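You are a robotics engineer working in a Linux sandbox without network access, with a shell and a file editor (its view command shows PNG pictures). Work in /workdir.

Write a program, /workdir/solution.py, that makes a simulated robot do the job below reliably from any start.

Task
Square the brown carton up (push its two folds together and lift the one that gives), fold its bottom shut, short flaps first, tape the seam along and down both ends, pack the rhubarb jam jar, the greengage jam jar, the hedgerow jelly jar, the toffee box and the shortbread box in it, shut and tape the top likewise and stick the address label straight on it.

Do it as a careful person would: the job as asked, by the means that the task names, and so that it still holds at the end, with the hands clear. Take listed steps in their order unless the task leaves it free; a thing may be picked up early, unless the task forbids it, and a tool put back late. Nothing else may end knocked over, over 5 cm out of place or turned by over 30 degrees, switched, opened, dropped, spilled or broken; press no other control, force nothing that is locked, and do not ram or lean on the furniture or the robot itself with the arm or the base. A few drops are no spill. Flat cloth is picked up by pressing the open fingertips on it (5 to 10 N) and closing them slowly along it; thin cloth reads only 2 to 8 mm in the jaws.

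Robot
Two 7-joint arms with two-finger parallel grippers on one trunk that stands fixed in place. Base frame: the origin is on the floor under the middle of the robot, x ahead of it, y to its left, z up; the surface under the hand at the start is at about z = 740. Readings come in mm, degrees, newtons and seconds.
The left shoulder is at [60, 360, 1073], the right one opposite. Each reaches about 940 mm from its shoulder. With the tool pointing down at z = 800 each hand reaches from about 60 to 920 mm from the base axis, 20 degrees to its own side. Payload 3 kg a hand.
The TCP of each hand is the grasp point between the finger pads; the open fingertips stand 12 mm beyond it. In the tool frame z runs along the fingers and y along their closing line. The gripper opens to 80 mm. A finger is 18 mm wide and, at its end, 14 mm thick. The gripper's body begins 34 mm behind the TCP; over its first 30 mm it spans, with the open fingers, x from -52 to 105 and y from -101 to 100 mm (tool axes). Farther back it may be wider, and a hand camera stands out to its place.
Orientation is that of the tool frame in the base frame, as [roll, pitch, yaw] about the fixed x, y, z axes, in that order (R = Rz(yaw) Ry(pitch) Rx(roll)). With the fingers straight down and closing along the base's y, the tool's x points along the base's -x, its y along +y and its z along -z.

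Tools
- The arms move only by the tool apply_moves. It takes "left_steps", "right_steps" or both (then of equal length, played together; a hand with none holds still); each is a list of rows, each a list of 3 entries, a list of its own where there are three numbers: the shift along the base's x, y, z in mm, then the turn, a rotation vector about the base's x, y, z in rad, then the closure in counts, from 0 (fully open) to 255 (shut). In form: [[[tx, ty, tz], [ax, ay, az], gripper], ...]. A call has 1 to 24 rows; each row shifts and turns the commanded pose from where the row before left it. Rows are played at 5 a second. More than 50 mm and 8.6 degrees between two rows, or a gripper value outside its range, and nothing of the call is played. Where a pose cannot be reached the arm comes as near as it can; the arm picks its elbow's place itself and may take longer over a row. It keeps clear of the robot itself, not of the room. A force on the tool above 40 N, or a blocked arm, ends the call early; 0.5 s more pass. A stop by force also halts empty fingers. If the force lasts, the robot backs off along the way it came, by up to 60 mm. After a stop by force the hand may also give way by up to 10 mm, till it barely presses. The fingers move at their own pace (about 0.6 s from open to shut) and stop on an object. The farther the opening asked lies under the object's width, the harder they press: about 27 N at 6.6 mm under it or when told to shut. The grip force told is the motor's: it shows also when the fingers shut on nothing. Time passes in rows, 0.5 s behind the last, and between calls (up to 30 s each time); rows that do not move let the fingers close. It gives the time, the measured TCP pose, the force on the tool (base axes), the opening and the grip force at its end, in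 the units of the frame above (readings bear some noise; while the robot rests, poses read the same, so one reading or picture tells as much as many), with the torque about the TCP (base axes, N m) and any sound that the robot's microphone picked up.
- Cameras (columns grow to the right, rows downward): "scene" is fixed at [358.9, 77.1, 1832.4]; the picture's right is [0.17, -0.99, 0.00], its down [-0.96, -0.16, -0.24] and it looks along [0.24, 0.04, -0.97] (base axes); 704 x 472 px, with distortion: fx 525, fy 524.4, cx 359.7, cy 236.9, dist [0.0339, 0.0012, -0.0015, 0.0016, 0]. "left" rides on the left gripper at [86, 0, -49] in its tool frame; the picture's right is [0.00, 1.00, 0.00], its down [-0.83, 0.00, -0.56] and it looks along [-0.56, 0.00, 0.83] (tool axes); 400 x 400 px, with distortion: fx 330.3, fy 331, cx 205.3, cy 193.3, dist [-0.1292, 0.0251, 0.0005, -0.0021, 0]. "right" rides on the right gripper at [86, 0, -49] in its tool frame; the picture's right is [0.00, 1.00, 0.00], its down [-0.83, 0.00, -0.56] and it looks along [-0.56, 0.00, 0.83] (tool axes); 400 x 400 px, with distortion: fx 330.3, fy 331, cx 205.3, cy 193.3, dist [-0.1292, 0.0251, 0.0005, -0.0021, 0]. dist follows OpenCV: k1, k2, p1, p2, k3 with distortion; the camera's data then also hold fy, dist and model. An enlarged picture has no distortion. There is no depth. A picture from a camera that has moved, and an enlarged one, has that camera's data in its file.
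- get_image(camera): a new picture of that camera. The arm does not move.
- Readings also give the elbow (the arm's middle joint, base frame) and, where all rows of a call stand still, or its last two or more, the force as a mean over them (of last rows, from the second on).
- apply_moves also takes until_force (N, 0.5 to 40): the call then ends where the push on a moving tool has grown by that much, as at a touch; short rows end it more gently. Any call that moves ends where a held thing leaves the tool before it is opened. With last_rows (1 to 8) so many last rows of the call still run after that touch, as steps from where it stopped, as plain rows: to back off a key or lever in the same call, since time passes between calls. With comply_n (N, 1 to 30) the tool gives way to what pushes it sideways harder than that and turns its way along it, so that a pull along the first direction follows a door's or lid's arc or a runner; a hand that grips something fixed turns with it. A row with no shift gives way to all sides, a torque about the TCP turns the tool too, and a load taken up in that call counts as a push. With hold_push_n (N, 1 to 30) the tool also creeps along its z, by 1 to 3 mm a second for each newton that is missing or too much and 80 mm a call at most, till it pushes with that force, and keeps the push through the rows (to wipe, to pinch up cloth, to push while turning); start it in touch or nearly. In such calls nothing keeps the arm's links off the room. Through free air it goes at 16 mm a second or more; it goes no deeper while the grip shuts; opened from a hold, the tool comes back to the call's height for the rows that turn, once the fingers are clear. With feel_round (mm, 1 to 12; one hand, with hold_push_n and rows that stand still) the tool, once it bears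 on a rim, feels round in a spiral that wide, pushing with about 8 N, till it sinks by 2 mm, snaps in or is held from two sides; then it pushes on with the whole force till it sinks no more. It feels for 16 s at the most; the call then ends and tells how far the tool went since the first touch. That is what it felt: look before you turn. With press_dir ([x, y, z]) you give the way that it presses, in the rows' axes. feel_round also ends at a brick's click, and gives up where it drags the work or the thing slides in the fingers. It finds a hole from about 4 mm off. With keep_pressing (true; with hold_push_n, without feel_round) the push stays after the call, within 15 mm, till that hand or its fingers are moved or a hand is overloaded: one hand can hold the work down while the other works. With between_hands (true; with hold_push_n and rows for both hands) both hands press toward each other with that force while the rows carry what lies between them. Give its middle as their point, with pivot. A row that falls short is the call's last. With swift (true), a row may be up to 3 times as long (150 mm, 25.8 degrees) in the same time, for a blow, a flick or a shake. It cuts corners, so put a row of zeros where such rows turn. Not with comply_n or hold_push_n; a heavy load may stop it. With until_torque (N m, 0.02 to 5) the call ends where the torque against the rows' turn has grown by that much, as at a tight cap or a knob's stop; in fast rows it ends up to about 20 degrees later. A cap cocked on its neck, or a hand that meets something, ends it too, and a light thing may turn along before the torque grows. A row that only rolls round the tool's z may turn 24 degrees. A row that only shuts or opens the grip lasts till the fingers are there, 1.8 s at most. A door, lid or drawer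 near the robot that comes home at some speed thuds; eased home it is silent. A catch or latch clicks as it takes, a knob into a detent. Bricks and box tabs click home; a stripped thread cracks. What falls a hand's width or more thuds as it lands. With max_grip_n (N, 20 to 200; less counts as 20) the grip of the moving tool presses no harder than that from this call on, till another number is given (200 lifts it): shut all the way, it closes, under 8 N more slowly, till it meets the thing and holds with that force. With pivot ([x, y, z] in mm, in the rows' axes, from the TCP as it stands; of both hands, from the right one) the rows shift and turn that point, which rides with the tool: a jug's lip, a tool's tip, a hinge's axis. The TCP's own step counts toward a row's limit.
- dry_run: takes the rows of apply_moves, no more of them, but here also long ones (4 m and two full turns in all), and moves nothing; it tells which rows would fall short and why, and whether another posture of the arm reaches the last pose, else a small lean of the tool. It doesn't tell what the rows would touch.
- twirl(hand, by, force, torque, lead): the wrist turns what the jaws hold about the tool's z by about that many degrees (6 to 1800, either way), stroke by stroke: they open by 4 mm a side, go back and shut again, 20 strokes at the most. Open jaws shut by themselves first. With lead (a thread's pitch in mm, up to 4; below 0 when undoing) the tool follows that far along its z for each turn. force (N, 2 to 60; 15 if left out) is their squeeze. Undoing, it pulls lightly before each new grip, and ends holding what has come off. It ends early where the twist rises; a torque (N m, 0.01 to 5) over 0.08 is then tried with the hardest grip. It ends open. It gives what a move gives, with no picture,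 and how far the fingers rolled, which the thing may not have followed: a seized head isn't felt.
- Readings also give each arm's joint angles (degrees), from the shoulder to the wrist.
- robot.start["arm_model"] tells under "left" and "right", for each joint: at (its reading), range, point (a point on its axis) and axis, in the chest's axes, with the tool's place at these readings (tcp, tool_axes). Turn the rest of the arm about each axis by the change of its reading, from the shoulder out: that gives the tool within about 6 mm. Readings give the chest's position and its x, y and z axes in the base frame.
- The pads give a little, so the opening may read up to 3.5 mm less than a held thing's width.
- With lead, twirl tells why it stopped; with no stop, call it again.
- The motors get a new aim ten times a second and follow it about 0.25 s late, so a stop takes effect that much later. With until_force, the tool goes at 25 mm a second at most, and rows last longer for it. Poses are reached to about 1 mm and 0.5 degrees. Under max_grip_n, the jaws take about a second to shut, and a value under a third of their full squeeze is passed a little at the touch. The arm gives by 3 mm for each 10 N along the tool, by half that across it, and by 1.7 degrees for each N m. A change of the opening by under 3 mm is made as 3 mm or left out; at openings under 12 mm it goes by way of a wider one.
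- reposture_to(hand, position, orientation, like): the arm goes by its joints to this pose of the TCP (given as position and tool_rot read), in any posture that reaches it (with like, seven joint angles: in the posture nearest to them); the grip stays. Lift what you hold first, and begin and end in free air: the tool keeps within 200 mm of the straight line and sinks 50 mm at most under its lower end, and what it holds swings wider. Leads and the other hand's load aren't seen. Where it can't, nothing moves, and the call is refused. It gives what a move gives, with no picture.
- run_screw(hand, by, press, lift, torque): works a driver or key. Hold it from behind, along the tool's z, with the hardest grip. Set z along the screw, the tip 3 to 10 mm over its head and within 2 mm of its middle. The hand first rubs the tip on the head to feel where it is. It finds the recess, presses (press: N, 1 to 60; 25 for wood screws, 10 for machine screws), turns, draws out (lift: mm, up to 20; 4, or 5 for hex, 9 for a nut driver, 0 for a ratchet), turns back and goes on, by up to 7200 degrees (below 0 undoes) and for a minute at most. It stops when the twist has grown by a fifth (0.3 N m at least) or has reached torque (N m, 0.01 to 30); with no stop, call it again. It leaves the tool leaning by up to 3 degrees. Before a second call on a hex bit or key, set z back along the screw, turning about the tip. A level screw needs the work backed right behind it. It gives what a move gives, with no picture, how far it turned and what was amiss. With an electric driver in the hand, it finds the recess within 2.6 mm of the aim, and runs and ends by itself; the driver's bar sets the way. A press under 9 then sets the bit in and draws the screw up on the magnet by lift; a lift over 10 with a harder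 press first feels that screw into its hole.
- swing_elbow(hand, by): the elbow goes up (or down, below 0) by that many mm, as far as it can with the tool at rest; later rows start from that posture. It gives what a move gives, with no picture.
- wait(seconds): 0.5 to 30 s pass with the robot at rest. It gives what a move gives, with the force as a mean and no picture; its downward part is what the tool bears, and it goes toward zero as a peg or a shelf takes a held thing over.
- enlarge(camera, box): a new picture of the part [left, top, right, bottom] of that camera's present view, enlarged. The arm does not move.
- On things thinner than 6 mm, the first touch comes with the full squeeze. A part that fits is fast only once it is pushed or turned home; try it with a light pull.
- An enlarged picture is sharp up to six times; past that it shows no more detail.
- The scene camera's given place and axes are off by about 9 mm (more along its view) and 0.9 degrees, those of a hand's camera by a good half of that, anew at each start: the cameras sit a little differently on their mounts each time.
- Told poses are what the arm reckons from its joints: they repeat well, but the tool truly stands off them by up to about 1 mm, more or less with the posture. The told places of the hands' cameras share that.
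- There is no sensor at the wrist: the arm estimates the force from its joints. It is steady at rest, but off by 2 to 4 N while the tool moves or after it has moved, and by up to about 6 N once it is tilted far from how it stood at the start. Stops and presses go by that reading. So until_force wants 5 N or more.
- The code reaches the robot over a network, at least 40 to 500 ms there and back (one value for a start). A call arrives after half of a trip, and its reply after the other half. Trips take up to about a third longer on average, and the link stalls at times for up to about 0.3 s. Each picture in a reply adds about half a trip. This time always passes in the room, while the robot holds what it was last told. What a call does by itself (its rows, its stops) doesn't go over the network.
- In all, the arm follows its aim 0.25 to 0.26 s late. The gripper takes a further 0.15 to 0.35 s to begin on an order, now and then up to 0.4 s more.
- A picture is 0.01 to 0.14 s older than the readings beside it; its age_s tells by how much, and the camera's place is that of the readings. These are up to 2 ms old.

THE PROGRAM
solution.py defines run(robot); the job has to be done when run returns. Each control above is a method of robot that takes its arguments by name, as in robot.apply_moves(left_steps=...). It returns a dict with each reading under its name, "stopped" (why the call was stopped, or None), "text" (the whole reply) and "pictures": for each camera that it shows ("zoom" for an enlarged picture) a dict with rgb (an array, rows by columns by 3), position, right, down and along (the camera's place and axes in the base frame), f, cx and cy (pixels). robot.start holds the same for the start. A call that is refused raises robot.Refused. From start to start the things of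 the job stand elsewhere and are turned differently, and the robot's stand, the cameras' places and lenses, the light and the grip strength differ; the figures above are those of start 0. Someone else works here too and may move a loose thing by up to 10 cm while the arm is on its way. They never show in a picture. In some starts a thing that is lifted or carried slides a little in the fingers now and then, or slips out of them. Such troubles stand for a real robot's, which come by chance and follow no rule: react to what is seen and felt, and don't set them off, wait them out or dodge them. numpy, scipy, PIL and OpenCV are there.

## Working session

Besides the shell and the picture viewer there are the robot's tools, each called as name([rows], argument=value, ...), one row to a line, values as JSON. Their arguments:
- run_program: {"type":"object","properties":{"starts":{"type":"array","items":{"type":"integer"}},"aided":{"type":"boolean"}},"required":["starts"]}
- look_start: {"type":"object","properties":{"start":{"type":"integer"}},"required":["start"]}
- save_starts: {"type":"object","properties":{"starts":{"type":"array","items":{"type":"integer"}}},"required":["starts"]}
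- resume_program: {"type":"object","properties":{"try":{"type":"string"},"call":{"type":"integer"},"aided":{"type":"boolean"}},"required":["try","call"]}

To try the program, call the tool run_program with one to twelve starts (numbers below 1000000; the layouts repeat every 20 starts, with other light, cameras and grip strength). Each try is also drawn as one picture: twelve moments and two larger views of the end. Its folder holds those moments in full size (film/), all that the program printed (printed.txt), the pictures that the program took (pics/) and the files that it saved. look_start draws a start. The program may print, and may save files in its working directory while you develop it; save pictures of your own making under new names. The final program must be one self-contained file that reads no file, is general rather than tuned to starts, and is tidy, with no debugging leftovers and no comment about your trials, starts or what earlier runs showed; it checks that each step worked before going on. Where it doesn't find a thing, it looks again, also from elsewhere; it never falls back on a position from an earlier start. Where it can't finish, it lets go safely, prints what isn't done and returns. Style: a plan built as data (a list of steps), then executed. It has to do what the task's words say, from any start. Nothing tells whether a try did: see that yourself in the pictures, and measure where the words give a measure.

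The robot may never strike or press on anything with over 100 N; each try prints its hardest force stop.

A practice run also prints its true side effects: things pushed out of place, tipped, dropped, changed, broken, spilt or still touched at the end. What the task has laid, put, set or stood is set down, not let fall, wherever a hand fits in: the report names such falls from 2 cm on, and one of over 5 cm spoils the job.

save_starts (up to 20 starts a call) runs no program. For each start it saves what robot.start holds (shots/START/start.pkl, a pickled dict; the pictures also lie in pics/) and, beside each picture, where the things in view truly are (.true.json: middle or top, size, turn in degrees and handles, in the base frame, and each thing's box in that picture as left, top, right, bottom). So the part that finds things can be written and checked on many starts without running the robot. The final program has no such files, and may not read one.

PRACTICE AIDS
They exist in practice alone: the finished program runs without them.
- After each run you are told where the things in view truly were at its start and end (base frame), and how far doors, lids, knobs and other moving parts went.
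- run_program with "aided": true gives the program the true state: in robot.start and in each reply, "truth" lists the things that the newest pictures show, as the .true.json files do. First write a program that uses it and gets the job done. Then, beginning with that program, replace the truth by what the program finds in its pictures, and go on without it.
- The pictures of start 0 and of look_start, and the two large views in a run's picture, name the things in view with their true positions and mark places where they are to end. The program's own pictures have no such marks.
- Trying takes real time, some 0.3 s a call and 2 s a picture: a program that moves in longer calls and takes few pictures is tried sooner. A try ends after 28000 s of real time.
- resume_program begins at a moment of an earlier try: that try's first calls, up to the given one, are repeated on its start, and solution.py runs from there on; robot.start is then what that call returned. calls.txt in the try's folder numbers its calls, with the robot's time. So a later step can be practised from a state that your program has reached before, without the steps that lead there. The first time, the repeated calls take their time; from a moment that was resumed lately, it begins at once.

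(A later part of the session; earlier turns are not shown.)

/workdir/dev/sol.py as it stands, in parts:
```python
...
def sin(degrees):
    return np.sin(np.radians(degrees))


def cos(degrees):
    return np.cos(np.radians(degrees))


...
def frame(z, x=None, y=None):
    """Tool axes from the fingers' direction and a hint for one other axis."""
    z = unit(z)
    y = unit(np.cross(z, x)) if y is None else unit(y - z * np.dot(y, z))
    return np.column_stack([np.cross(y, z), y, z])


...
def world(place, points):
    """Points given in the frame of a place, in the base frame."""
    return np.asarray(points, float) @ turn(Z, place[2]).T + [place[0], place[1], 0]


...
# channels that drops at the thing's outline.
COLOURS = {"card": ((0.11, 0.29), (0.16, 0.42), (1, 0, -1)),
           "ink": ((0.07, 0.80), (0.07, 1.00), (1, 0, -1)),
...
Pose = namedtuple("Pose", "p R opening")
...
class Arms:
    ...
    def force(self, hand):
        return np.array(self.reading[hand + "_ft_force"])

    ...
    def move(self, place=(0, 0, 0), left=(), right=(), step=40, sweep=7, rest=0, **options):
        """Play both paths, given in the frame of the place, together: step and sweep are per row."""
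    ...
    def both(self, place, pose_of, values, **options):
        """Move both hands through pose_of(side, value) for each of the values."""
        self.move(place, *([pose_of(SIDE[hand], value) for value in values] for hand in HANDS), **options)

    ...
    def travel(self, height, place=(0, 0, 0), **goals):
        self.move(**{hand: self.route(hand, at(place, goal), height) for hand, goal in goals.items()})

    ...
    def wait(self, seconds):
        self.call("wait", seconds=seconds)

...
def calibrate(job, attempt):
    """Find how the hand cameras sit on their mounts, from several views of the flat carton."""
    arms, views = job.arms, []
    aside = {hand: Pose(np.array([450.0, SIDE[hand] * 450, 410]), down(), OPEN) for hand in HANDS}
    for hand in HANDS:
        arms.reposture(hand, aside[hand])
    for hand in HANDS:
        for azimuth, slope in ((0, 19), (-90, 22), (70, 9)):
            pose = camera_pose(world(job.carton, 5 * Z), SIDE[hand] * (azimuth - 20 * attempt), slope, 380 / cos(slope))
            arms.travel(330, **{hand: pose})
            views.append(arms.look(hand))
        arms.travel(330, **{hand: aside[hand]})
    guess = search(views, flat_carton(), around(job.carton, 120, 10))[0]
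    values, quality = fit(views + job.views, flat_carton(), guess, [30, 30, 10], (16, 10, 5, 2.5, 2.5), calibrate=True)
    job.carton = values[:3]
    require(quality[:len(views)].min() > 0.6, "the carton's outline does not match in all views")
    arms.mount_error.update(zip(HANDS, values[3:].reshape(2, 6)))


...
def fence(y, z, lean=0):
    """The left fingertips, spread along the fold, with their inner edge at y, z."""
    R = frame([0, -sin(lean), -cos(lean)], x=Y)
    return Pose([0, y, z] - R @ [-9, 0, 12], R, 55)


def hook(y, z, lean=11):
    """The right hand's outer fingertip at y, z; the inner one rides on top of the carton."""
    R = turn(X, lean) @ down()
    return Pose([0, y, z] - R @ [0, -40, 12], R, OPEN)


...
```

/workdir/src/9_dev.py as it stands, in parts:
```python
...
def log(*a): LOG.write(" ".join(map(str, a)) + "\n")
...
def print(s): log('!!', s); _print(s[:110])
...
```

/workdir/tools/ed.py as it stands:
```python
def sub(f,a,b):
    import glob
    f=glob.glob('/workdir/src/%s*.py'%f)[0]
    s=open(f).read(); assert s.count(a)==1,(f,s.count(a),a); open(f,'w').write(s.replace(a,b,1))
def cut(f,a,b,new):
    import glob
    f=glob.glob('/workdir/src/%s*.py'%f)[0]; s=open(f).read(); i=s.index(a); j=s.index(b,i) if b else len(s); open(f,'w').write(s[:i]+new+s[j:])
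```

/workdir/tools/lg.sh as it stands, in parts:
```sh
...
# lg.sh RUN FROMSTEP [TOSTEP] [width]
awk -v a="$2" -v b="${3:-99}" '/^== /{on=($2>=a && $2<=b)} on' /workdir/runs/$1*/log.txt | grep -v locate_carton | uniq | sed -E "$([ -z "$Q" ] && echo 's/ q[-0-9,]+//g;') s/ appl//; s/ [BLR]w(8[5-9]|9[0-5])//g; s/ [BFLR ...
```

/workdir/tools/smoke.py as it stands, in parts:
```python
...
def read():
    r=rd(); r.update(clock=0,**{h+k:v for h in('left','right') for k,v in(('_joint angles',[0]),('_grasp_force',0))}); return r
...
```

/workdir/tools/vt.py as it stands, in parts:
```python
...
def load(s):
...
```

```bash
cd /workdir && cat tools/build.py; python3 - <<'E'
import sys; sys.path.insert(0,'tools')
from ed import *
sub('30','"card": ((0.11, 0.29), (0.16, 0.42)','"card": ((0.10, 0.29), (0.09, 0.44)')
sub('50','quality[:len(views)].min() > 0.6','quality[:len(views)].min() > 0.45')
E
cat src/55_goods.py
```

```text
import sys,glob
parts=sorted(glob.glob('/workdir/src/[1-8]*.py'))
s=''.join(open(p).read() for p in parts)
open('/workdir/dev/sol.py','w').write(s)
if len(sys.argv)>1:
    if sys.argv[1]=='final': open('/workdir/solution.py','w').write(s)
    else: open('/workdir/solution.py','w').write(s+'\n\nDEV_ARGS='+repr(sys.argv[1:])+'\n'+open('/workdir/src/9_dev.py').read())
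# ------------------------------------------------------------------ the goods

GRIP_DEPTH = 7                              # how far under its top a good is taken
FLOOR = 7                                   # the carton's floor over the table
TILTS = (0, 15, -15, 25, -25)
SPREAD_FLAPS = (-28, -28, -84, -84)


def rim(good):
    return ring(good.half, [good.height]) if good.tint else border(good.half, good.width / 2, good.height, 8)


def obstacles(job, goods, carton=None, margin=15):
    """Points round the leaflet, on those of the goods that are on the table, and on the carton that stands open."""
    half = 210 + margin
    up, across = lattice(span(0, 300, 15), span(-half, half, 15)).T
    points = [world(job.leaflet, np.column_stack([up * cos(63) - margin, across, up * sin(63)])),
              world(job.leaflet, lattice(span(130, 200, 15), [-half, half], span(0, 270, 15)))]
    points += [world(job.goods[good.name], rim(good)) for good in goods if good.name in job.goods]
    if carton is not None:
        points.append(world(carton, np.vstack([border(120, 165, 112), border(158, 82, 175), border(120, 85, 50)])))
    return np.vstack(points)


def others(good):
    return [other for other in GOODS if other is not good]


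def later(good):
    """The goods that are packed after this one."""
    return GOODS[GOODS.index(good) + 1:]


def holding(good, place, R):
    """The pose of the hand round a good at a place."""
    ahead = unit(R[:, 0] * [1, 1, 0])
    return Pose(world(place, Z * (good.height - GRIP_DEPTH)) + good.offset * ahead, R, good.width + 18)


def grasps(good, place, points, tilts=TILTS, room=3):
    """All reachable grasps of a good at a place that keep this room to the points."""
    yaws = span(-180, 75, 15) if good.tint else place[2] + np.array([0, 180])
    poses = [holding(good, place, down(yaw) @ turn(Y, tilt)) for yaw in yaws for tilt in tilts]
    return [pose for pose in poses if reachable("left", pose, room) and reachable("left", backed(pose, 105), room)
            and clearance(pose, points) > room]


def choose_grasp(job, good, carton=None, liked=-45):
    """A grasp that is as upright as may be, roomy and near the liked yaw, or None; at a pinch, close to the leaflet."""
    for margin in (15, 5, -5, -20):
        points = obstacles(job, others(good), carton, margin)
        poses = grasps(good, job.goods[good.name], points)
        if poses:
            return max(poses, key=lambda grasp: min(clearance(grasp, points), 12) - 400 * grasp.R[2, 2]
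                       - abs(heading("left", grasp) - liked) / 200)
    return None


def carry(job, goal, points, load=None):
    """Take the left hand to the goal at the lowest height that leaves room all the way."""
    for height in span(80 if load else 140, 380, 15):
        way = job.arms.route("left", goal, height)[:3]
        poses = [Pose(a.p + (b.p - a.p) * k, (a if k < 0.5 else b).R, OPEN)
                 for a, b in zip(way, way[1:]) for k in span(0, 1, 1 / 16)]
        if min(clearance(pose, points, load) for pose in poses) > 14:
            break
    job.arms.travel(height, left=goal)


def inspect(job, good, carton=None, liked=-45):
    """Hover over a good till it is seen under the hand; returns the grasp and the picture."""
    taken = np.array([place[:2] for name, place in job.goods.items() if name != good.name]).reshape(-1, 1, 2)
    for _ in range(4):
        last, grasp = job.goods[good.name], choose_grasp(job, good, carton, liked)
        require(grasp, f"there is no room to take the {good.name}")
        carry(job, backed(grasp, 105), obstacles(job, GOODS, carton))
        place, view = pinpoint(job, "left", good.name, good.shape, last,
                               lambda spots: spots[(apart(spots, taken) > 38).all(0)])
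        job.goods[good.name] = place
        if apart(place, last) < 15 and abs(wrap(place[2] - last[2], 180)) < 15:
            return choose_grasp(job, good, carton, heading("left", grasp)) or grasp, view
    raise Trouble(f"the {good.name} does not stay in its place")


def jam_tint(view, place):
    """The colour of a jar's side just under its lid, as log(red / green) and log(green / blue)."""
    toward = view.origin[:2] - place[:2]
    angles, z = lattice(np.degrees(np.arctan2(toward[1], toward[0])) + span(-40, 40, 10), [40, 44, 48]).T
    pixels = view.project(world([*place[:2], 0], np.column_stack([25 * cos(angles), 25 * sin(angles), z])))
    logs = np.log(pick(view.image, pixels) + 4)
    return np.median(logs[:, :2] - logs[:, 1:], axis=0)


def name_goods(job, attempt):
    """Look at each good from close by and tell the jars apart by their jam."""
    job.arms.reposture("right", Pose(np.array([450.0, -400, 380]), down(), OPEN))
    views = {good.name: inspect(job, good)[1] for good in GOODS}
    jars = [good for good in GOODS if good.tint]
    seen = [(job.goods[good.name], jam_tint(views[good.name], job.goods[good.name])) for good in jars]
    best = min(itertools.permutations(seen),
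               key=lambda order: sum(np.sum((tint - good.tint) ** 2) for good, (_, tint) in zip(jars, order)))
    job.goods.update({good.name: place for good, (place, _) in zip(jars, best)})


def take(job, good, grasp, points):
    """Close the left hand on a good."""
    arms = job.arms
    carry(job, backed(grasp, 45), points)
    try:
        arms.drive("left", [grasp], until_force=12)
        require(abs(arms.grip("left", SHUT) - good.width + 2) < 6, f"the {good.name} is not between the fingers")
    except Trouble:
        arms.drive("left", [opened(arms.aim["left"], grasp.opening), backed(grasp, 105)], step=15)
        raise
    job.held = Held("left", grasp, job.goods[good.name])


def bring(job, good, goal, points):
    carry(job, goal, points, (np.hypot(good.half + good.offset, good.width / 2), good.height - GRIP_DEPTH))
    if job.arms.measured("left").opening < good.width - 8:
        raise Slipped(f"the {good.name} has slipped out")


def in_the_way(job, points, margin=0):
    """Whether any of the points (last axis but one) lies where the carton or a hand will pass low."""
    busy = False
    for spot, half, left in ((job.squaring_spot, 165, 215), (job.squaring_spot, 112, 318), (job.squaring_spot, 30, 355),
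                             (job.taping_spot, 190, 150), (job.taping_spot, 125, 215)):
        busy |= (np.abs(points[..., 0] - spot[0]) < half + margin) & (points[..., 1] < spot[1] + left + margin)
    for k in span(0, 1, 0.2):
        seen = np.abs(local(job.carton + (job.squaring_spot - job.carton) * k, points))
        busy |= (seen[..., 0] < TUBE + 10 + margin) & (seen[..., 1] < 205 + margin)
    return busy.any(-1)


def must_move(job, good):
    """Whether a good stands in the way, or so that it cannot be taken when its turn comes."""
    place = job.goods[good.name]
    return (in_the_way(job, world(place, rim(good)))
            or not grasps(good, place, obstacles(job, later(good), job.taping_spot), [0]))


def parking_place(job, good, grasp):
    """The nearest free place that leaves every good a grasp for its turn, and the pose to set this one down."""
    here = job.goods[good.name]
    staying = [other for other in others(good) if not must_move(job, other)]
    needs = [grasps(other, job.goods[other.name], obstacles(job, staying))
             for other in others(good) if other not in staying]
    needs += [grasps(other, job.goods[other.name],
                     obstacles(job, [one for one in later(other) if one is not good], job.taping_spot), [0])
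              for other in staying if good in later(other)]
    now, then = obstacles(job, others(good)), obstacles(job, later(good), job.taping_spot)
    spots = lattice(span(job.front + 20, 880, 6), span(job.left_edge - 620, job.left_edge - 20, 6), [0])
    neighbours, places = cKDTree(now[:, :2]), []
    for yaw in [here[2]] if good.tint else [here[2], 0, 90]:
        rims = spots[:, None] + world((0, 0, yaw), rim(good))
        free = ((rims[..., 0] > job.front).all(1) & (rims[..., 1] < job.left_edge).all(1)
                & ~in_the_way(job, rims, 5) & (neighbours.query(rims[..., :2])[0].min(1) > 14))
        places += [spot + [0, 0, yaw] for spot in spots[free]]
    for place in sorted(places, key=lambda place: apart(place, here)):
        if (all(any(clearance(pose, world(place, rim(good))) > 8 for pose in need) for need in needs if need)
                and grasps(good, place, then, [0], 8)):
            for twist in (0, 45, -45, 90, -90, 135, -135, 180) if good.tint else place[2] - here[2] + span(0, 180, 180):
                goal = holding(good, place, turn(Z, twist) @ grasp.R)
                if reachable("left", goal) and reachable("left", raised(goal, 150)) and clearance(goal, now) > 6:
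                    return place, opened(goal, SHUT)
    raise Trouble(f"there is no free place for the {good.name}")


def set_aside(job, good):
    """Move a good to a parking place."""
    arms = job.arms
    grasp = inspect(job, good)[0]
    place, goal = parking_place(job, good, grasp)
    take(job, good, grasp, obstacles(job, GOODS))
    bring(job, good, moved(goal, 20 * Z), obstacles(job, others(good)))
    arms.set_down("left", moved(goal, Z / 2))
    job.goods[good.name], job.held = place, None
    arms.grip("left", grasp.opening)
    arms.drive("left", [backed(arms.aim["left"], 60)], step=20)
    inspect(job, good, liked=heading("left", goal))


def clear_work_spot(job, attempt):
    """Set aside the goods that stand where the carton and the hands will go, or that are hard to take."""
    for _ in range(3 * len(GOODS)):
        waiting = [good for good in GOODS if must_move(job, good)]
        if not waiting:
            return
        free = [good for good in GOODS if choose_grasp(job, good)]
        require(free, "none of the goods can be taken")
        spots = np.array([job.goods[good.name] for good in waiting])
        set_aside(job, min(free, key=lambda good: (apart(spots, job.goods[good.name]).min(), -job.goods[good.name][1])))
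    raise Trouble("the goods do not stay out of the way")


def slot_place(job, good):
    return np.array([*world(job.carton, [*good.slot, 0])[:2], job.carton[2]])


def pack(job, attempt, good):
    """Set a good down in its slot, with the hand's camera toward the middle of the carton."""
    arms = job.arms
    yaw = job.carton[2] - (180 if good.slot[0] < 0 else 0)
    take(job, good, inspect(job, good, job.carton, liked=yaw)[0], obstacles(job, GOODS, job.carton))
    goal = opened(holding(good, slot_place(job, good), down(yaw)), SHUT)
    bring(job, good, raised(goal, 200), obstacles(job, later(good), job.carton))
    with contextlib.suppress(Slipped):
        arms.drive("left", [raised(goal, 135)], step=20)
        arms.drive("left", [raised(goal, 72)], until_force=15)
    del job.goods[good.name]
    job.held = None
    arms.grip("left", good.width + 5)
    arms.drive("left", [raised(arms.aim["left"], 245)], step=20)
    arms.grip("left", OPEN)
    view = arms.look("left")
    shape = good.shape._replace(on=good.shape.on + FLOOR * Z, off=good.shape.off + FLOOR * Z)
    require(search([view], shape, around(slot_place(job, good), 15, 3), [job.carton[2]])[1] > 0.3,
            f"the {good.name} is not in its slot")
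```

```bash
cd /workdir && cat > tools/build.py <<'E'
import sys,glob
parts=sorted(glob.glob('/workdir/src/[1-8]*.py'))
s=''.join(open(p).read() for p in parts)
open('/workdir/dev/sol.py','w').write(s)
if len(sys.argv)>1:
    exp=[a[4:] for a in sys.argv if a.startswith('exp=')]
    if exp: s=''.join(open(p).read() for p in parts[:-1])+open(exp[0]).read()+'\n'+open(parts[-1]).read()
    if sys.argv[1]=='final': open('/workdir/solution.py','w').write(s)
    else: open('/workdir/solution.py','w').write(s+'\n\nDEV_ARGS='+repr(sys.argv[1:])+'\n'+open('/workdir/src/9_dev.py').read())
E
cat > dev/exp1.py <<'E'
def square_up(job, attempt):
    arms = job.arms
    wall = np.array([*world(job.carton, 80 * Y)[:2], job.carton[2]])
    arms.travel(200, wall, left=fence(127, 100), right=hook(-287, 100))
    arms.move(wall, [fence(123, 30), fence(123, 3.5)], [hook(-284, 30), hook(-284, 6.2)], step=10, until_force=15)
    arms.move(wall, [fence(123, 1), fence(115, 1)], [hook(-284, 3.7), hook(-275, 3.7)], step=7, rest=2)
    def opening(side, s):
        angle, squeeze = s
        if side > 0: return fence(115 - squeeze, 1)
        return hook(-115 - 160 * cos(angle) + squeeze, 160 * sin(angle) - 1.9)
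    for sq in (7, 9, 11, 13, 14.5):
        log('squeeze', sq)
        arms.both(wall, opening, [(2, sq)], step=3, rest=2)
        arms.both(wall, opening, [(6, sq)], step=5, rest=2)
        arms.both(wall, opening, [(10, sq - .5)], step=5, rest=2)
        arms.wait(3)
        if arms.robot.T['left wall']['now'] > 7 if 'left wall' in arms.robot.T else False: break
        arms.both(wall, opening, [(2, sq)], step=5, rest=2)
    raise StopIteration
E
python3 tools/build.py from=063_start45:6 exp=dev/exp1.py tries=1; python3 - <<'E'
import pickle
print(pickle.load(open('/workdir/runs/063_start45/views/108.pkl','rb'))[5].keys())
E
```

```text
dict_keys(['brown carton', 'rhubarb jam jar', 'inside', 'greengage jam jar', 'hedgerow jelly jar', 'toffee box', 'shortbread box', 'address label', 'back top flap', 'carton leaflet', 'back wall', 'red tape gun', 'front top flap', 'left top flap', 'back bottom flap', 'left wall', 'label feeder', 'front bottom flap', 'left bottom flap', 'right top flap', 'right bottom flap', 'right wall'])
```

resume_program(try="063_start45", call=108, aided=true)

```text
start 45: the program ran to its end; ended at 298 s after 27 calls; force stops 0; side effects: parcel is still touched; parcel right is still touched; parcel left is still touched; picture: runs/064_start45/film.png
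truly, at the start (base frame, mm): brown carton middle [508.0, 84.0, 742.0], turned -92.0 degrees; rhubarb jam jar middle [602.0, 257.0, 771.0], turned -16.0 degrees; brown carton inside top [464.0, 85.0, 823.0], turned -92.0 degrees; greengage jam jar middle [487.0, 269.0, 771.0], turned -22.0 degrees; hedgerow jelly jar middle [709.0, 107.0, 771.0], turned 73.0 degrees; toffee box middle [558.0, 355.0, 770.0], turned 26.0 degrees; shortbread box middle [709.0, 211.0, 767.0], turned 69.0 degrees; address label middle [536.0, -475.0, 815.0], turned -92.0 degrees; brown carton back top flap middle [594.0, -79.0, 751.0], turned to 0.0 degrees (shut 90.0, open 0.0); carton leaflet middle [876.0, -23.0, 873.0], turned -89.0 degrees; brown carton back wall middle [503.0, -76.0, 751.0], turned to 178.0 degrees (shut 90.0, open 0.0); red tape gun middle [526.0, -324.0, 769.0], turned -2.0 degrees; brown carton front top flap middle [600.0, 81.0, 742.0], turned to 0.0 degrees (shut 90.0, open 0.0); brown carton left top flap middle [597.0, 116.0, 748.0], turned to 0.0 degrees (shut 90.0, open 0.0); brown carton back bottom flap middle [412.0, -73.0, 751.0], turned to 0.0 degrees (shut 90.0, open 0.0); brown carton left wall middle [509.0, 119.0, 748.0], turned to 2.0 degrees (shut 90.0, open 0.0)
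truly, at the end (base frame, mm): brown carton middle [502.0, 104.0, 742.0], turned -90.0 degrees; rhubarb jam jar middle [695.0, 310.0, 771.0], turned -16.0 degrees; brown carton inside top [458.0, 103.0, 823.0], turned -90.0 degrees; greengage jam jar middle [437.0, 371.0, 771.0], turned -22.0 degrees; hedgerow jelly jar middle [747.0, 356.0, 771.0], turned 163.0 degrees; toffee box middle [556.0, 380.0, 770.0], turned 90.0 degrees; shortbread box middle [775.0, 273.0, 767.0], turned -112.0 degrees; address label middle [536.0, -475.0, 815.0], turned -92.0 degrees; brown carton back wall middle [503.0, -53.0, 777.0], turned to 168.6 degrees (shut 90.0, open 0.0); brown carton left wall middle [502.0, 140.0, 761.0], turned to 11.4 degrees (shut 90.0, open 0.0); brown carton back bottom flap middle [412.0, -54.0, 777.0], turned to 0.0 degrees (shut 90.0, open 0.0); brown carton back top flap middle [594.0, -53.0, 777.0], turned to 0.0 degrees (shut 90.0, open 0.0); brown carton left bottom flap middle [414.0, 140.0, 761.0], turned to 0.1 degrees (shut 90.0, open 0.0); brown carton left top flap middle [589.0, 141.0, 761.0], turned to 0.0 degrees (shut 90.0, open 0.0); brown carton front bottom flap middle [411.0, 103.0, 742.0], turned to 0.1 degrees (shut 90.0, open 0.0); brown carton front top flap middle [593.0, 104.0, 742.0], turned to 0.1 degrees (shut 90.0, open 0.0)
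truly, parts that move: brown carton back top flap turns from 90 (shut) to 0 (open) degrees: 0 at the start, 0 to 0 on the way, 0 at the end; brown carton back wall turns from 90 (shut) to 0 (open) degrees: 178 at the start, 168.6 to 178 on the way, 168.6 at the end; brown carton front top flap turns from 90 (shut) to 0 (open) degrees: 0 at the start, 0 to 0.1 on the way, 0.1 at the end; brown carton left top flap turns from 90 (shut) to 0 (open) degrees: 0 at the start, 0 to 0 on the way, 0 at the end; brown carton back bottom flap turns from 90 (shut) to 0 (open) degrees: 0 at the start, 0 to 0 on the way, 0 at the end; brown carton left wall turns from 90 (shut) to 0 (open) degrees: 2 at the start, 2 to 11.4 on the way, 11.4 at the end; brown carton front bottom flap turns from 90 (shut) to 0 (open) degrees: 0 at the start, 0 to 0.1 on the way, 0.1 at the end; brown carton left bottom flap turns from 90 (shut) to 0 (open) degrees: 0 at the start, 0 to 0.1 on the way, 0.1 at the end
stopped
```

```bash
cd /workdir && sed -E 's/ q[-0-9,]+//g' runs/064_start45/log.txt | cut -c1-160
```

```text
== 6 square the carton up @108 t=231 
109 square_up:1483 appl |l 502,240,112 F0,1,0 w55 |r 502,-146,120 F-0,-0,1 w80 (502,103,742 y-90.0 t0) Bw178  
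110 square_up:1484 appl |l 501,236,15 F0,1,0 w55 |r 501,-143,25 F0,1,1 w80 (502,103,742 y-90.0 t0) Bw178  
111 square_up:1485 appl |l 502,228,13 F0,1,-0 w55 |r 501,-134,23 F-0,-1,1 w80 (502,104,742 y-90.0 t0) Bw178  
squeeze 7
112 square_up:1492 appl |l 501,228,13 F-1,17,2 w55 |r 502,-133,23 F-0,-17,2 w80 (502,104,742 y-90.0 t0) Bw178  
113 square_up:1493 appl |l 501,228,13 F-1,17,2 w55 |r 502,-133,33 F2,-17,1 w80 (502,104,745 y-90.0 t2) Bw178  
114 square_up:1494 appl |l 501,228,13 F-1,18,1 w55 |r 503,-132,45 F1,-19,2 w80 (502,104,748 y-90.0 t3) Bw178  
115 square_up:1495 wait (502,104,748 y-90.0 t3) Bw178  
116 square_up:1497 appl |l 501,228,13 F-0,17,1 w55 |r 503,-133,23 F0,-17,3 w80 (502,104,742 y-90.0 t0) Bw178  
squeeze 9
117 square_up:1492 appl |l 501,227,13 F-0,22,2 w55 |r 503,-133,23 F0,-21,3 w80 (502,103,742 y-90.0 t0) Bw178  
118 square_up:1493 appl |l 501,227,13 F-0,23,2 w55 |r 502,-133,33 F1,-23,0 w80 (502,104,745 y-90.0 t1) Bw178  
119 square_up:1494 appl |l 501,228,13 F-1,22,2 w55 |r 503,-132,45 F0,-23,1 w80 (502,104,748 y-90.0 t3) Bw178  
120 square_up:1495 wait (502,104,748 y-90.0 t3) Bw178  
121 square_up:1497 appl |l 501,228,13 F-0,22,2 w55 |r 502,-133,23 F1,-23,2 w80 (502,104,742 y-90.0 t0) Bw178  
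squeeze 11
122 square_up:1492 appl |l 501,227,13 F-0,27,3 w55 |r 502,-133,23 F2,-28,1 w80 (502,104,742 y-90.0 t0) Bw178  
123 square_up:1493 appl |l 501,228,13 F-1,27,2 w55 |r 503,-133,34 F2,-30,1 w80 (502,104,745 y-90.0 t2) Bw178  
124 square_up:1494 appl |l 501,228,13 F-1,28,3 w55 |r 503,-132,45 F1,-28,-0 w80 (502,104,748 y-90.0 t3) Bw178  
125 square_up:1495 wait (502,104,748 y-90.0 t3) Bw178  
126 square_up:1497 appl |l 501,228,13 F-0,27,3 w55 |r 503,-133,23 F1,-26,-0 w80 (502,104,742 y-90.0 t0) Bw178  
squeeze 13
127 square_up:1492 appl |l 501,227,13 F-0,32,3 w55 |r 503,-133,23 F1,-33,-0 w80 (502,104,742 y-90.0 t0) Bw178  
128 square_up:1493 appl |l 501,228,13 F-0,32,3 w55 |r 503,-133,34 F2,-32,1 w80 (502,104,745 y-90.0 t2) Bw178  
129 square_up:1494 appl |l 501,228,13 F-0,33,3 w55 |r 503,-132,45 F-0,-35,1 w80 (502,104,748 y-90.0 t3) Bw178  
130 square_up:1495 wait (502,104,748 y-90.0 t3) Bw178  
131 square_up:1497 appl |l 501,228,13 F-0,32,3 w55 |r 503,-133,23 F1,-32,2 w80 (502,104,742 y-90.0 t0) Bw178  
squeeze 14.5
132 square_up:1492 appl |l 501,227,13 F-1,36,4 w55 |r 503,-132,22 F1,-34,2 w80 (502,104,742 y-90.0 t0) Bw177 Lw3 Rw3  
133 square_up:1493 appl |l 501,227,13 F-1,36,4 w55 |r 504,-132,34 F0,-33,3 w80 (502,104,742 y-90.0 t0) Bw173 Lw7 Rw7  
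134 square_up:1494 appl |l 501,228,13 F-2,34,4 w55 |r 503,-130,46 F2,-32,4 w80 (502,104,742 y-90.0 t0) Bw169 Lw11 Rw11  
135 square_up:1495 wait (502,104,742 y-90.0 t0) Bw169 Lw11 Rw11  
```

```bash
cd /workdir && cat > dev/exp1.py <<'E'
def square_up(job, attempt):
    arms = job.arms
    wall = np.array([*world(job.carton, 80 * Y)[:2], job.carton[2]])
    def rfence(y, z, lean):
        R = frame([0, sin(lean), -cos(lean)], x=-Y)
        return Pose([0, y, z] - R @ [-9, 0, 12], R, 55)
    def lfence(y, z, lean):
        return fence(y, z + max(0, 18 * sin(lean)), lean)
    def trial(ll, lz, kind, rl, rz):
        R = hook if kind == 'h' else (lambda y, z, l: rfence(y, z + max(0, 18 * sin(l)), l))
        arms.travel(60, wall, left=lfence(125, 30, ll), right=R(-285, 30, rl))
        arms.move(wall, [lfence(123, lz, ll), lfence(115, lz, ll)], [R(-284, rz, rl), R(-275, rz, rl)], step=7, rest=1)
        out = []
        for sq in (5, 7, 9, 11, 12.5, 14):
            arms.move(wall, [lfence(115 - sq, lz, ll)], [R(-275 + sq, rz + 3, rl)], step=3, rest=2)
            T = arms.robot.T
            a = max(T['left wall']['now'], T['right wall']['now'])
            out.append('%.0f:%.1f/%.0f' % ((arms.force('left')[1] - arms.force('right')[1]) / 2, a, T['brown carton']['centre'][2] - 742))
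            if a > 2.5: break
        arms.move(wall, [lfence(115, lz, ll), lfence(123, lz, ll), lfence(125, 30, ll)], [R(-275, rz, rl), R(-284, rz, rl), R(-285, 30, rl)], step=5, rest=1)
        log('TRIAL', ll, lz, kind, rl, rz, *out, 'rest', arms.robot.T['left wall']['now'])
    arms.travel(200, wall, left=fence(127, 100), right=hook(-287, 100))
    for v in [(0, 1, 'h', 11, 3.7), (-8, 1, 'h', 11, 3.7), (-20, 1, 'h', 11, 3.7), (6, 1, 'h', 11, 3.7), (0, 2.5, 'h', 11, 3.7), (0, 1, 'h', 11, 7), (0, 1, 'h', 20, 3.7), (0, 1, 'h', 8, 3.7),
              (0, 1, 'f', 0, 3.7), (0, 1, 'f', -10, 3.7), (-10, 1, 'f', -10, 3.7), (0, 1, 'f', 15, 2), (0, 1, 'h', 11, 3.7)]:
        try: trial(*v)
        except Trouble as t: log('TRIAL', v, t)
    raise StopIteration
E
python3 tools/build.py from=063_start45:6 exp=dev/exp1.py tries=1
```

```text
(no output)
```

resume_program(try="063_start45", call=108, aided=true)

```text
start 45: the program ran to its end; ended at 453 s after 113 calls; force stops 1, the hardest at 40 N; side effects: none; picture: runs/065_start45/film.png
truly, at the start (base frame, mm): brown carton middle [508.0, 84.0, 742.0], turned -92.0 degrees; rhubarb jam jar middle [602.0, 257.0, 771.0], turned -16.0 degrees; brown carton inside top [464.0, 85.0, 823.0], turned -92.0 degrees; greengage jam jar middle [487.0, 269.0, 771.0], turned -22.0 degrees; hedgerow jelly jar middle [709.0, 107.0, 771.0], turned 73.0 degrees; toffee box middle [558.0, 355.0, 770.0], turned 26.0 degrees; shortbread box middle [709.0, 211.0, 767.0], turned 69.0 degrees; address label middle [536.0, -475.0, 815.0], turned -92.0 degrees; brown carton back top flap middle [594.0, -79.0, 751.0], turned to 0.0 degrees (shut 90.0, open 0.0); carton leaflet middle [876.0, -23.0, 873.0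], turned -89.0 degrees; brown carton back wall middle [503.0, -76.0, 751.0], turned to 178.0 degrees (shut 90.0, open 0.0); red tape gun middle [526.0, -324.0, 769.0], turned -2.0 degrees; brown carton front top flap middle [600.0, 81.0, 742.0], turned to 0.0 degrees (shut 90.0, open 0.0); brown carton left top flap middle [597.0, 116.0, 748.0], turned to 0.0 degrees (shut 90.0, open 0.0); brown carton back bottom flap middle [412.0, -73.0, 751.0], turned to 0.0 degrees (shut 90.0, open 0.0); brown carton left wall middle [509.0, 119.0, 748.0], turned to 2.0 degrees (shut 90.0, open 0.0)
truly, at the end (base frame, mm): brown carton middle [502.0, 104.0, 742.0], turned -90.0 degrees; rhubarb jam jar middle [695.0, 310.0, 771.0], turned -16.0 degrees; brown carton inside top [458.0, 104.0, 823.0], turned -90.0 degrees; hedgerow jelly jar middle [747.0, 356.0, 771.0], turned 163.0 degrees; toffee box middle [556.0, 380.0, 770.0], turned 90.0 degrees; shortbread box middle [775.0, 273.0, 767.0], turned -112.0 degrees; address label middle [536.0, -475.0, 815.0], turned -92.0 degrees; brown carton back wall middle [503.0, -56.0, 751.0], turned to 178.0 degrees (shut 90.0, open 0.0); brown carton left wall middle [502.0, 139.0, 748.0], turned to 2.0 degrees (shut 90.0, open 0.0); brown carton back bottom flap middle [412.0, -56.0, 751.0], turned to 0.0 degrees (shut 90.0, open 0.0); brown carton back top flap middle [594.0, -55.0, 751.0], turned to 0.0 degrees (shut 90.0, open 0.0); brown carton left bottom flap middle [415.0, 139.0, 748.0], turned to 0.1 degrees (shut 90.0, open 0.0); brown carton left top flap middle [590.0, 140.0, 748.0], turned to 0.0 degrees (shut 90.0, open 0.0); brown carton front bottom flap middle [411.0, 104.0, 742.0], turned to 0.1 degrees (shut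 90.0, open 0.0); brown carton front top flap middle [594.0, 105.0, 742.0], turned to 0.1 degrees (shut 90.0, open 0.0); red tape gun middle [527.0, -322.0, 769.0], turned -3.0 degrees
truly, parts that move: brown carton back top flap turns from 90 (shut) to 0 (open) degrees: 0 at the start, 0 to 0 on the way, 0 at the end; brown carton back wall turns from 90 (shut) to 0 (open) degrees: 178 at the start, 176.6 to 178 on the way, 178 at the end; brown carton front top flap turns from 90 (shut) to 0 (open) degrees: 0 at the start, 0 to 0.1 on the way, 0.1 at the end; brown carton left top flap turns from 90 (shut) to 0 (open) degrees: 0 at the start, 0 to 0 on the way, 0 at the end; brown carton back bottom flap turns from 90 (shut) to 0 (open) degrees: 0 at the start, 0 to 0 on the way, 0 at the end; brown carton left wall turns from 90 (shut) to 0 (open) degrees: 2 at the start, 2 to 3.4 on the way, 2 at the end; brown carton left bottom flap turns from 90 (shut) to 0 (open) degrees: 0.1 at the start, 0.1 to 0.1 on the way, 0.1 at the end; brown carton right bottom flap turns from 90 (shut) to 0 (open) degrees: 0 at the start, 0 to 0 on the way, -0 at the end
stopped
```

```bash
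cd /workdir && grep TRIAL runs/065_start45/log.txt | cut -c1-200
```

```text
TRIAL 0 1 h 11 3.7 12:2.0/1 17:2.0/0 23:2.0/1 27:2.0/0 30:2.0/0 33:2.0/0 rest 2.0
TRIAL -8 1 h 11 3.7 14:2.0/0 18:2.0/0 23:2.0/0 26:2.0/0 31:2.0/0 36:3.4/0 rest 2.0
TRIAL -20 1 h 11 3.7 13:2.0/0 18:2.0/0 22:2.0/0 28:2.0/0 29:2.0/1 33:2.0/1 rest 2.0
TRIAL 6 1 h 11 3.7 12:2.0/0 16:2.0/0 21:2.0/0 25:2.0/0 28:2.0/0 32:3.4/0 rest 2.0
TRIAL 0 2.5 h 11 3.7 10:2.0/0 16:2.0/0 19:2.0/0 25:2.0/0 28:2.0/0 32:2.0/0 rest 2.0
TRIAL 0 1 h 11 7 10:2.0/0 16:2.0/0 21:2.0/0 26:2.0/0 28:2.0/0 31:2.0/0 rest 2.0
TRIAL 0 1 h 20 3.7 10:2.0/0 15:2.0/0 19:2.0/0 25:2.0/0 27:2.0/0 32:2.0/0 rest 2.0
TRIAL 0 1 h 8 3.7 11:2.0/0 15:2.0/1 21:2.0/0 26:2.0/0 30:2.0/1 33:2.0/0 rest 2.0
TRIAL 0 1 f 0 3.7 10:2.0/0 14:2.0/0 19:2.4/0 26:2.3/0 29:2.1/0 32:2.2/0 rest 2.0
TRIAL 0 1 f -10 3.7 13:2.0/0 18:2.0/0 21:2.0/0 26:2.3/0 30:2.3/0 34:2.2/0 rest 2.0
TRIAL -10 1 f -10 3.7 14:2.0/0 18:2.0/0 22:2.0/0 26:2.0/0 30:2.0/0 33:2.0/0 rest 2.0
TRIAL (0, 1, 'f', 15, 2) stopped in row 2 (left hand): the force on the tool passed its limit at 40 N (the readings are from after the stop)
TRIAL 0 1 h 11 3.7 13:2.0/0 19:2.0/1 22:2.0/1 29:2.0/0 32:2.0/0 36:2.0/0 rest 2.0
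```

```bash
cd /workdir && python3 - <<'E'
s=open('dev/exp1.py').read()
s=s.replace("for sq in (5, 7, 9, 11, 12.5, 14):","for sq in (5, 7, 8.5, 10, 11.5, 13, 14):")
s=s.replace("arms.move(wall, [lfence(115 - sq, lz, ll)], [R(-275 + sq, rz + 3, rl)], step=3, rest=2)","arms.move(wall, [lfence(115 - sq, lz, ll)], [R(-275 + sq, rz, rl), R(-275 + sq, rz, rl), R(-275 + sq, rz + 6, rl)], step=3, rest=2)")
s=s.replace("if a > 2.5","if a > 3")
a=s.index("    for v in [(0"); b=s.index("        try:")
s=s[:a]+"    for v in [(0, 1, 'f', 0, 1), (5, 1, 'f', 0, 1), (5, 1, 'f', -6, 1), (0, 1, 'f', -6, 1), (3, 1, 'h', 11, 3.7), (6, 1, 'h', 11, 3.7), (12, 1, 'h', 11, 3.7), (20, 1, 'h', 11, 3.7), (6, 1, 'h', 11, 7), (6, 1, 'h', 20, 3.7), (5, 1, 'f', 5, 1), (0, 1, 'h', 11, 3.7)]:\n"+s[b:]
open('dev/exp1.py','w').write(s)
E
python3 tools/build.py from=063_start45:6 exp=dev/exp1.py tries=1
```

```text
(no output)
```

resume_program(try="063_start45", call=108, aided=true)

```text
start 45: the program ran to its end; ended at 457 s after 86 calls; force stops 2, the hardest at 40 N; side effects: none; picture: runs/066_start45/film.png
truly, at the start (base frame, mm): brown carton middle [508.0, 84.0, 742.0], turned -92.0 degrees; rhubarb jam jar middle [602.0, 257.0, 771.0], turned -16.0 degrees; brown carton inside top [464.0, 85.0, 823.0], turned -92.0 degrees; greengage jam jar middle [487.0, 269.0, 771.0], turned -22.0 degrees; hedgerow jelly jar middle [709.0, 107.0, 771.0], turned 73.0 degrees; toffee box middle [558.0, 355.0, 770.0], turned 26.0 degrees; shortbread box middle [709.0, 211.0, 767.0], turned 69.0 degrees; address label middle [536.0, -475.0, 815.0], turned -92.0 degrees; brown carton back top flap middle [594.0, -79.0, 751.0], turned to 0.0 degrees (shut 90.0,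 open 0.0); carton leaflet middle [876.0, -23.0, 873.0], turned -89.0 degrees; brown carton back wall middle [503.0, -76.0, 751.0], turned to 178.0 degrees (shut 90.0, open 0.0); red tape gun middle [526.0, -324.0, 769.0], turned -2.0 degrees; brown carton front top flap middle [600.0, 81.0, 742.0], turned to 0.0 degrees (shut 90.0, open 0.0); brown carton left top flap middle [597.0, 116.0, 748.0], turned to 0.0 degrees (shut 90.0, open 0.0); brown carton back bottom flap middle [412.0, -73.0, 751.0], turned to 0.0 degrees (shut 90.0, open 0.0); brown carton left wall middle [509.0, 119.0, 748.0], turned to 2.0 degrees (shut 90.0, open 0.0)
truly, at the end (base frame, mm): brown carton middle [502.0, 103.0, 742.0], turned -90.0 degrees; rhubarb jam jar middle [695.0, 310.0, 771.0], turned -16.0 degrees; brown carton inside top [457.0, 103.0, 823.0], turned -90.0 degrees; hedgerow jelly jar middle [747.0, 356.0, 771.0], turned 163.0 degrees; toffee box middle [556.0, 380.0, 770.0], turned 90.0 degrees; shortbread box middle [775.0, 273.0, 767.0], turned -112.0 degrees; address label middle [536.0, -475.0, 815.0], turned -92.0 degrees; brown carton back wall middle [502.0, -57.0, 751.0], turned to 178.0 degrees (shut 90.0, open 0.0); brown carton left wall middle [502.0, 138.0, 748.0], turned to 2.0 degrees (shut 90.0, open 0.0); brown carton back bottom flap middle [411.0, -57.0, 751.0], turned to 0.1 degrees (shut 90.0, open 0.0); brown carton back top flap middle [593.0, -57.0, 751.0], turned to 0.0 degrees (shut 90.0, open 0.0); brown carton left bottom flap middle [414.0, 138.0, 748.0], turned to 0.1 degrees (shut 90.0, open 0.0); brown carton left top flap middle [589.0, 138.0, 748.0], turned to 0.0 degrees (shut 90.0, open 0.0); brown carton front bottom flap middle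 [410.0, 103.0, 742.0], turned to 0.1 degrees (shut 90.0, open 0.0); brown carton front top flap middle [593.0, 103.0, 742.0], turned to 0.2 degrees (shut 90.0, open 0.0); red tape gun middle [526.0, -324.0, 769.0], turned -2.0 degrees
truly, parts that move: brown carton back top flap turns from 90 (shut) to 0 (open) degrees: 0 at the start, 0 to 0 on the way, 0 at the end; brown carton back wall turns from 90 (shut) to 0 (open) degrees: 178 at the start, 175.7 to 178 on the way, 178 at the end; brown carton front top flap turns from 90 (shut) to 0 (open) degrees: 0 at the start, 0 to 0.2 on the way, 0.2 at the end; brown carton left top flap turns from 90 (shut) to 0 (open) degrees: 0 at the start, 0 to 0 on the way, 0 at the end; brown carton back bottom flap turns from 90 (shut) to 0 (open) degrees: 0 at the start, 0 to 0.1 on the way, 0.1 at the end; brown carton left wall turns from 90 (shut) to 0 (open) degrees: 2 at the start, 2 to 4.4 on the way, 2 at the end; brown carton left bottom flap turns from 90 (shut) to 0 (open) degrees: 0.1 at the start, 0.1 to 0.1 on the way, 0.1 at the end; brown carton right bottom flap turns from 90 (shut) to 0 (open) degrees: 0 at the start, 0 to 0 on the way, -0 at the end
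stopped
```

```bash
cd /workdir && grep TRIAL runs/066_start45/log.txt | cut -c1-200
```

```text
TRIAL (0, 1, 'f', 0, 1) stopped in row 5 (right hand): the force on the tool passed its limit at 40 N (the readings are from after the stop)
TRIAL 5 1 f 0 1 14:2.0/0 18:2.8/0 22:2.6/0 26:2.5/0 30:2.7/0 34:2.4/0 35:2.5/0 rest 2.0
TRIAL 5 1 f -6 1 15:2.0/1 19:3.3/0 rest 2.0
TRIAL 0 1 f -6 1 16:2.0/1 20:3.3/0 rest 2.0
TRIAL 3 1 h 11 3.7 15:2.0/1 19:2.0/1 22:2.0/1 25:4.3/0 rest 2.0
TRIAL 6 1 h 11 3.7 14:2.0/1 18:2.0/1 22:2.0/1 26:4.1/0 rest 2.0
TRIAL (12, 1, 'h', 11, 3.7) stopped in row 8 (left hand): the force on the tool passed its limit at 40 N (the readings are from after the stop)
TRIAL 20 1 h 11 3.7 7:2.0/1 10:2.0/1 12:2.0/1 14:2.0/1 16:2.0/1 18:2.0/1 18:2.0/1 rest 2.0
TRIAL 6 1 h 11 7 13:2.0/1 16:2.0/1 19:2.0/1 25:2.0/2 28:4.1/0 rest 2.0
TRIAL 6 1 h 20 3.7 13:2.0/1 17:2.0/1 21:2.0/1 24:2.0/1 28:3.3/0 rest 2.0
TRIAL 5 1 f 5 1 13:2.0/1 18:2.0/1 22:2.0/1 26:3.5/0 rest 2.0
TRIAL 0 1 h 11 3.7 15:2.0/1 20:2.0/1 23:2.0/1 26:4.4/0 rest 2.0
```

```bash
cd /workdir && tail -28 runs/066_start45/log.txt | sed -E 's/ q[-0-9,]+//g; s/\[.stops.*//' | cut -c1-170; grep -B9 "TRIAL 3 1 h" runs/066_start45/log.txt | sed -E 's/ q[-0-9,]+//g; s/\[.stops.*//' | cut -c1-170;  grep -B12 "TRIAL 0 1 h 11 3.7" runs/065_start45/log.txt | tail -10| sed -E 's/ q[-0-9,]+//g; s/\[.stops.*//' | cut -c1-170
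```

```text
171 trial:1494 appl |l 502,228,13 F0,27,-0 w55 |r 503,-134,32 F0,-29,1 w80 (502,103,742 y-90.0 t0) Bw176 Lw4 Rw4 
172 trial:1499 appl |l 502,239,42 F0,0,-1 w55 |r 502,-144,49 F1,0,1 w80 (502,103,742 y-90.0 t0) Bw178 
TRIAL 6 1 h 11 7 13:2.0/1 16:2.0/1 19:2.0/1 25:2.0/2 28:4.1/0 rest 2.0
173 trial:1490 appl |l 502,238,43 F0,0,-2 w55 |r 502,-148,55 F0,-2,3 w80 (502,103,742 y-90.0 t0) Bw178 
174 trial:1491 appl |l 502,229,13 F1,0,0 w55 |r 502,-140,30 F-3,-7,6 w80 (502,103,742 y-90.0 t0) Bw178 
175 trial:1494 appl |l 502,229,13 F0,12,-1 w55 |r 502,-137,34 F0,-14,-1 w80 (502,103,743 y-90.0 t0) Bw178 
176 trial:1494 appl |l 502,228,13 F0,17,-0 w55 |r 503,-137,34 F1,-17,-0 w80 (502,103,743 y-90.0 t0) Bw178 
177 trial:1494 appl |l 502,228,13 F0,21,-0 w55 |r 504,-137,34 F-1,-21,-1 w80 (502,103,743 y-90.0 t1) Bw178 
178 trial:1494 appl |l 502,228,13 F0,24,0 w55 |r 503,-137,34 F-1,-25,-1 w80 (502,103,743 y-90.0 t1) Bw178 
179 trial:1494 appl |l 502,228,13 F0,28,0 w55 |r 503,-138,33 F0,-29,0 w80 (502,103,742 y-90.0 t0) Bw177 Lw3 Rw3 
180 trial:1499 appl |l 501,238,42 F1,2,-1 w55 |r 502,-149,54 F1,-2,-1 w80 (502,104,742 y-90.0 t0) Bw178 
TRIAL 6 1 h 20 3.7 13:2.0/1 17:2.0/1 21:2.0/1 24:2.0/1 28:3.3/0 rest 2.0
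181 trial:1490 appl |l 502,238,42 F-0,0,-0 w55 |r 502,-191,41 F0,-3,3 w55 (502,104,742 y-90.0 t0) Bw178 
182 trial:1491 appl |l 501,228,12 F1,2,0 w55 |r 502,-181,14 F0,-1,2 w55 (502,103,742 y-90.0 t0) Bw178 
183 trial:1494 appl |l 502,228,13 F0,14,1 w55 |r 502,-181,19 F1,-12,1 w55 (503,103,743 y-90.0 t1) Bw178 
184 trial:1494 appl |l 502,228,13 F1,19,0 w55 |r 502,-181,18 F-1,-18,0 w55 (503,103,743 y-90.0 t1) Bw178 
185 trial:1494 appl |l 502,228,13 F0,22,1 w55 |r 502,-181,18 F-1,-22,-1 w55 (503,103,743 y-90.0 t1) Bw178 
186 trial:1494 appl |l 502,228,13 F1,25,1 w55 |r 502,-180,18 F-1,-26,1 w55 (503,104,742 y-90.0 t0) Bw176 Lw4 Rw4 
187 trial:1499 appl |l 501,238,42 F1,1,-0 w55 |r 502,-191,41 F-0,-3,0 w55 (502,103,742 y-90.0 t0) Bw178 
TRIAL 5 1 f 5 1 13:2.0/1 18:2.0/1 22:2.0/1 26:3.5/0 rest 2.0
188 trial:1490 appl |l 501,236,40 F0,-1,0 w55 |r 501,-144,48 F-0,-1,1 w80 (502,103,742 y-90.0 t0) Bw178 
189 trial:1491 appl |l 502,227,12 F1,4,-1 w55 |r 502,-134,23 F0,-3,2 w80 (503,103,742 y-90.0 t0) Bw178 
190 trial:1494 appl |l 502,226,12 F1,16,0 w55 |r 502,-134,28 F0,-15,2 w80 (502,102,743 y-90.0 t1) Bw178 
191 trial:1494 appl |l 502,226,12 F1,21,0 w55 |r 503,-134,27 F-2,-20,1 w80 (502,103,743 y-90.0 t1) Bw178 
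192 trial:1494 appl |l 502,226,12 F1,23,1 w55 |r 503,-134,27 F-2,-24,-1 w80 (501,102,743 y-90.0 t1) Bw178 
193 trial:1494 appl |l 502,226,12 F0,27,1 w55 |r 503,-134,27 F-0,-26,1 w80 (501,102,742 y-90.0 t0) Bw176 Lw4 Rw4 
194 trial:1499 appl |l 501,236,40 F-0,-0,-2 w55 |r 502,-144,48 F-1,-1,0 w80 (502,103,742 y-90.0 t0) Bw178 
TRIAL 0 1 h 11 3.7 15:2.0/1 20:2.0/1 23:2.0/1 26:4.4/0 rest 2.0
138 trial:1499 appl |l 502,237,41 F1,1,-2 w55 |r 502,-189,42 F0,-2,2 w55 (501,104,742 y-90.0 t0) Bw178 
TRIAL 0 1 f -6 1 16:2.0/1 20:3.3/0 rest 2.0
139 trial:1490 appl |l 502,236,41 F-1,2,1 w55 |r 502,-144,48 F-0,-1,-0 w80 (501,104,742 y-90.0 t0) Bw178 
140 trial:1491 appl |l 501,227,12 F2,2,0 w55 |r 502,-135,22 F1,-6,3 w80 (501,103,742 y-90.0 t0) Bw178 
141 trial:1494 appl |l 501,227,12 F2,13,1 w55 |r 502,-134,27 F1,-16,0 w80 (501,103,743 y-90.0 t1) Bw178 
142 trial:1494 appl |l 501,227,12 F2,19,1 w55 |r 503,-134,27 F0,-18,1 w80 (501,103,743 y-90.0 t1) Bw178 
143 trial:1494 appl |l 502,227,12 F1,22,3 w55 |r 503,-134,27 F-1,-21,1 w80 (502,103,743 y-90.0 t1) Bw178 
144 trial:1494 appl |l 502,227,12 F1,26,2 w55 |r 503,-133,27 F-0,-25,1 w80 (502,103,742 y-90.0 t0) Bw176 Lw4 Rw4 
145 trial:1499 appl |l 502,237,42 F1,1,-1 w55 |r 502,-144,49 F0,-2,1 w80 (501,103,742 y-90.0 t0) Bw178 
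TRIAL 3 1 h 11 3.7 15:2.0/1 19:2.0/1 22:2.0/1 25:4.3/0 rest 2.0
213 trial:1490 appl |l 502,237,42 F1,1,-0 w55 |r 502,-142,50 F1,-0,1 w80 (502,97,742 y-90.0 t0) Bw178 
214 trial:1491 appl |l 502,228,13 F1,3,0 w55 |r 502,-133,23 F0,-3,0 w80 (502,104,742 y-90.0 t0) Bw178 
215 trial:1494 appl |l 502,228,13 F1,14,1 w55 |r 502,-133,26 F0,-13,-0 w80 (502,104,742 y-90.0 t0) Bw178 
216 trial:1494 appl |l 502,227,12 F1,21,1 w55 |r 503,-133,26 F0,-17,-0 w80 (502,103,743 y-90.0 t0) Bw178 
217 trial:1494 appl |l 502,227,12 F1,23,0 w55 |r 503,-133,26 F0,-21,0 w80 (502,103,743 y-90.0 t0) Bw178 
218 trial:1494 appl |l 502,227,12 F0,30,3 w55 |r 502,-133,26 F0,-28,0 w80 (502,104,742 y-90.0 t0) Bw178 
219 trial:1494 appl |l 502,227,12 F0,32,4 w55 |r 503,-133,25 F0,-31,1 w80 (502,103,742 y-90.0 t0) Bw178 
220 trial:1494 appl |l 502,227,12 F0,36,4 w55 |r 503,-133,25 F1,-35,-0 w80 (502,103,742 y-90.0 t0) Bw178 
221 trial:1499 appl |l 502,237,41 F0,0,-1 w55 |r 502,-143,50 F0,-0,-1 w80 (502,104,742 y-90.0 t0) Bw178 
TRIAL 0 1 h 11 3.7 13:2.0/0 19:2.0/1 22:2.0/1 29:2.0/0 32:2.0/0 36:2.0/0 rest 2.0
```

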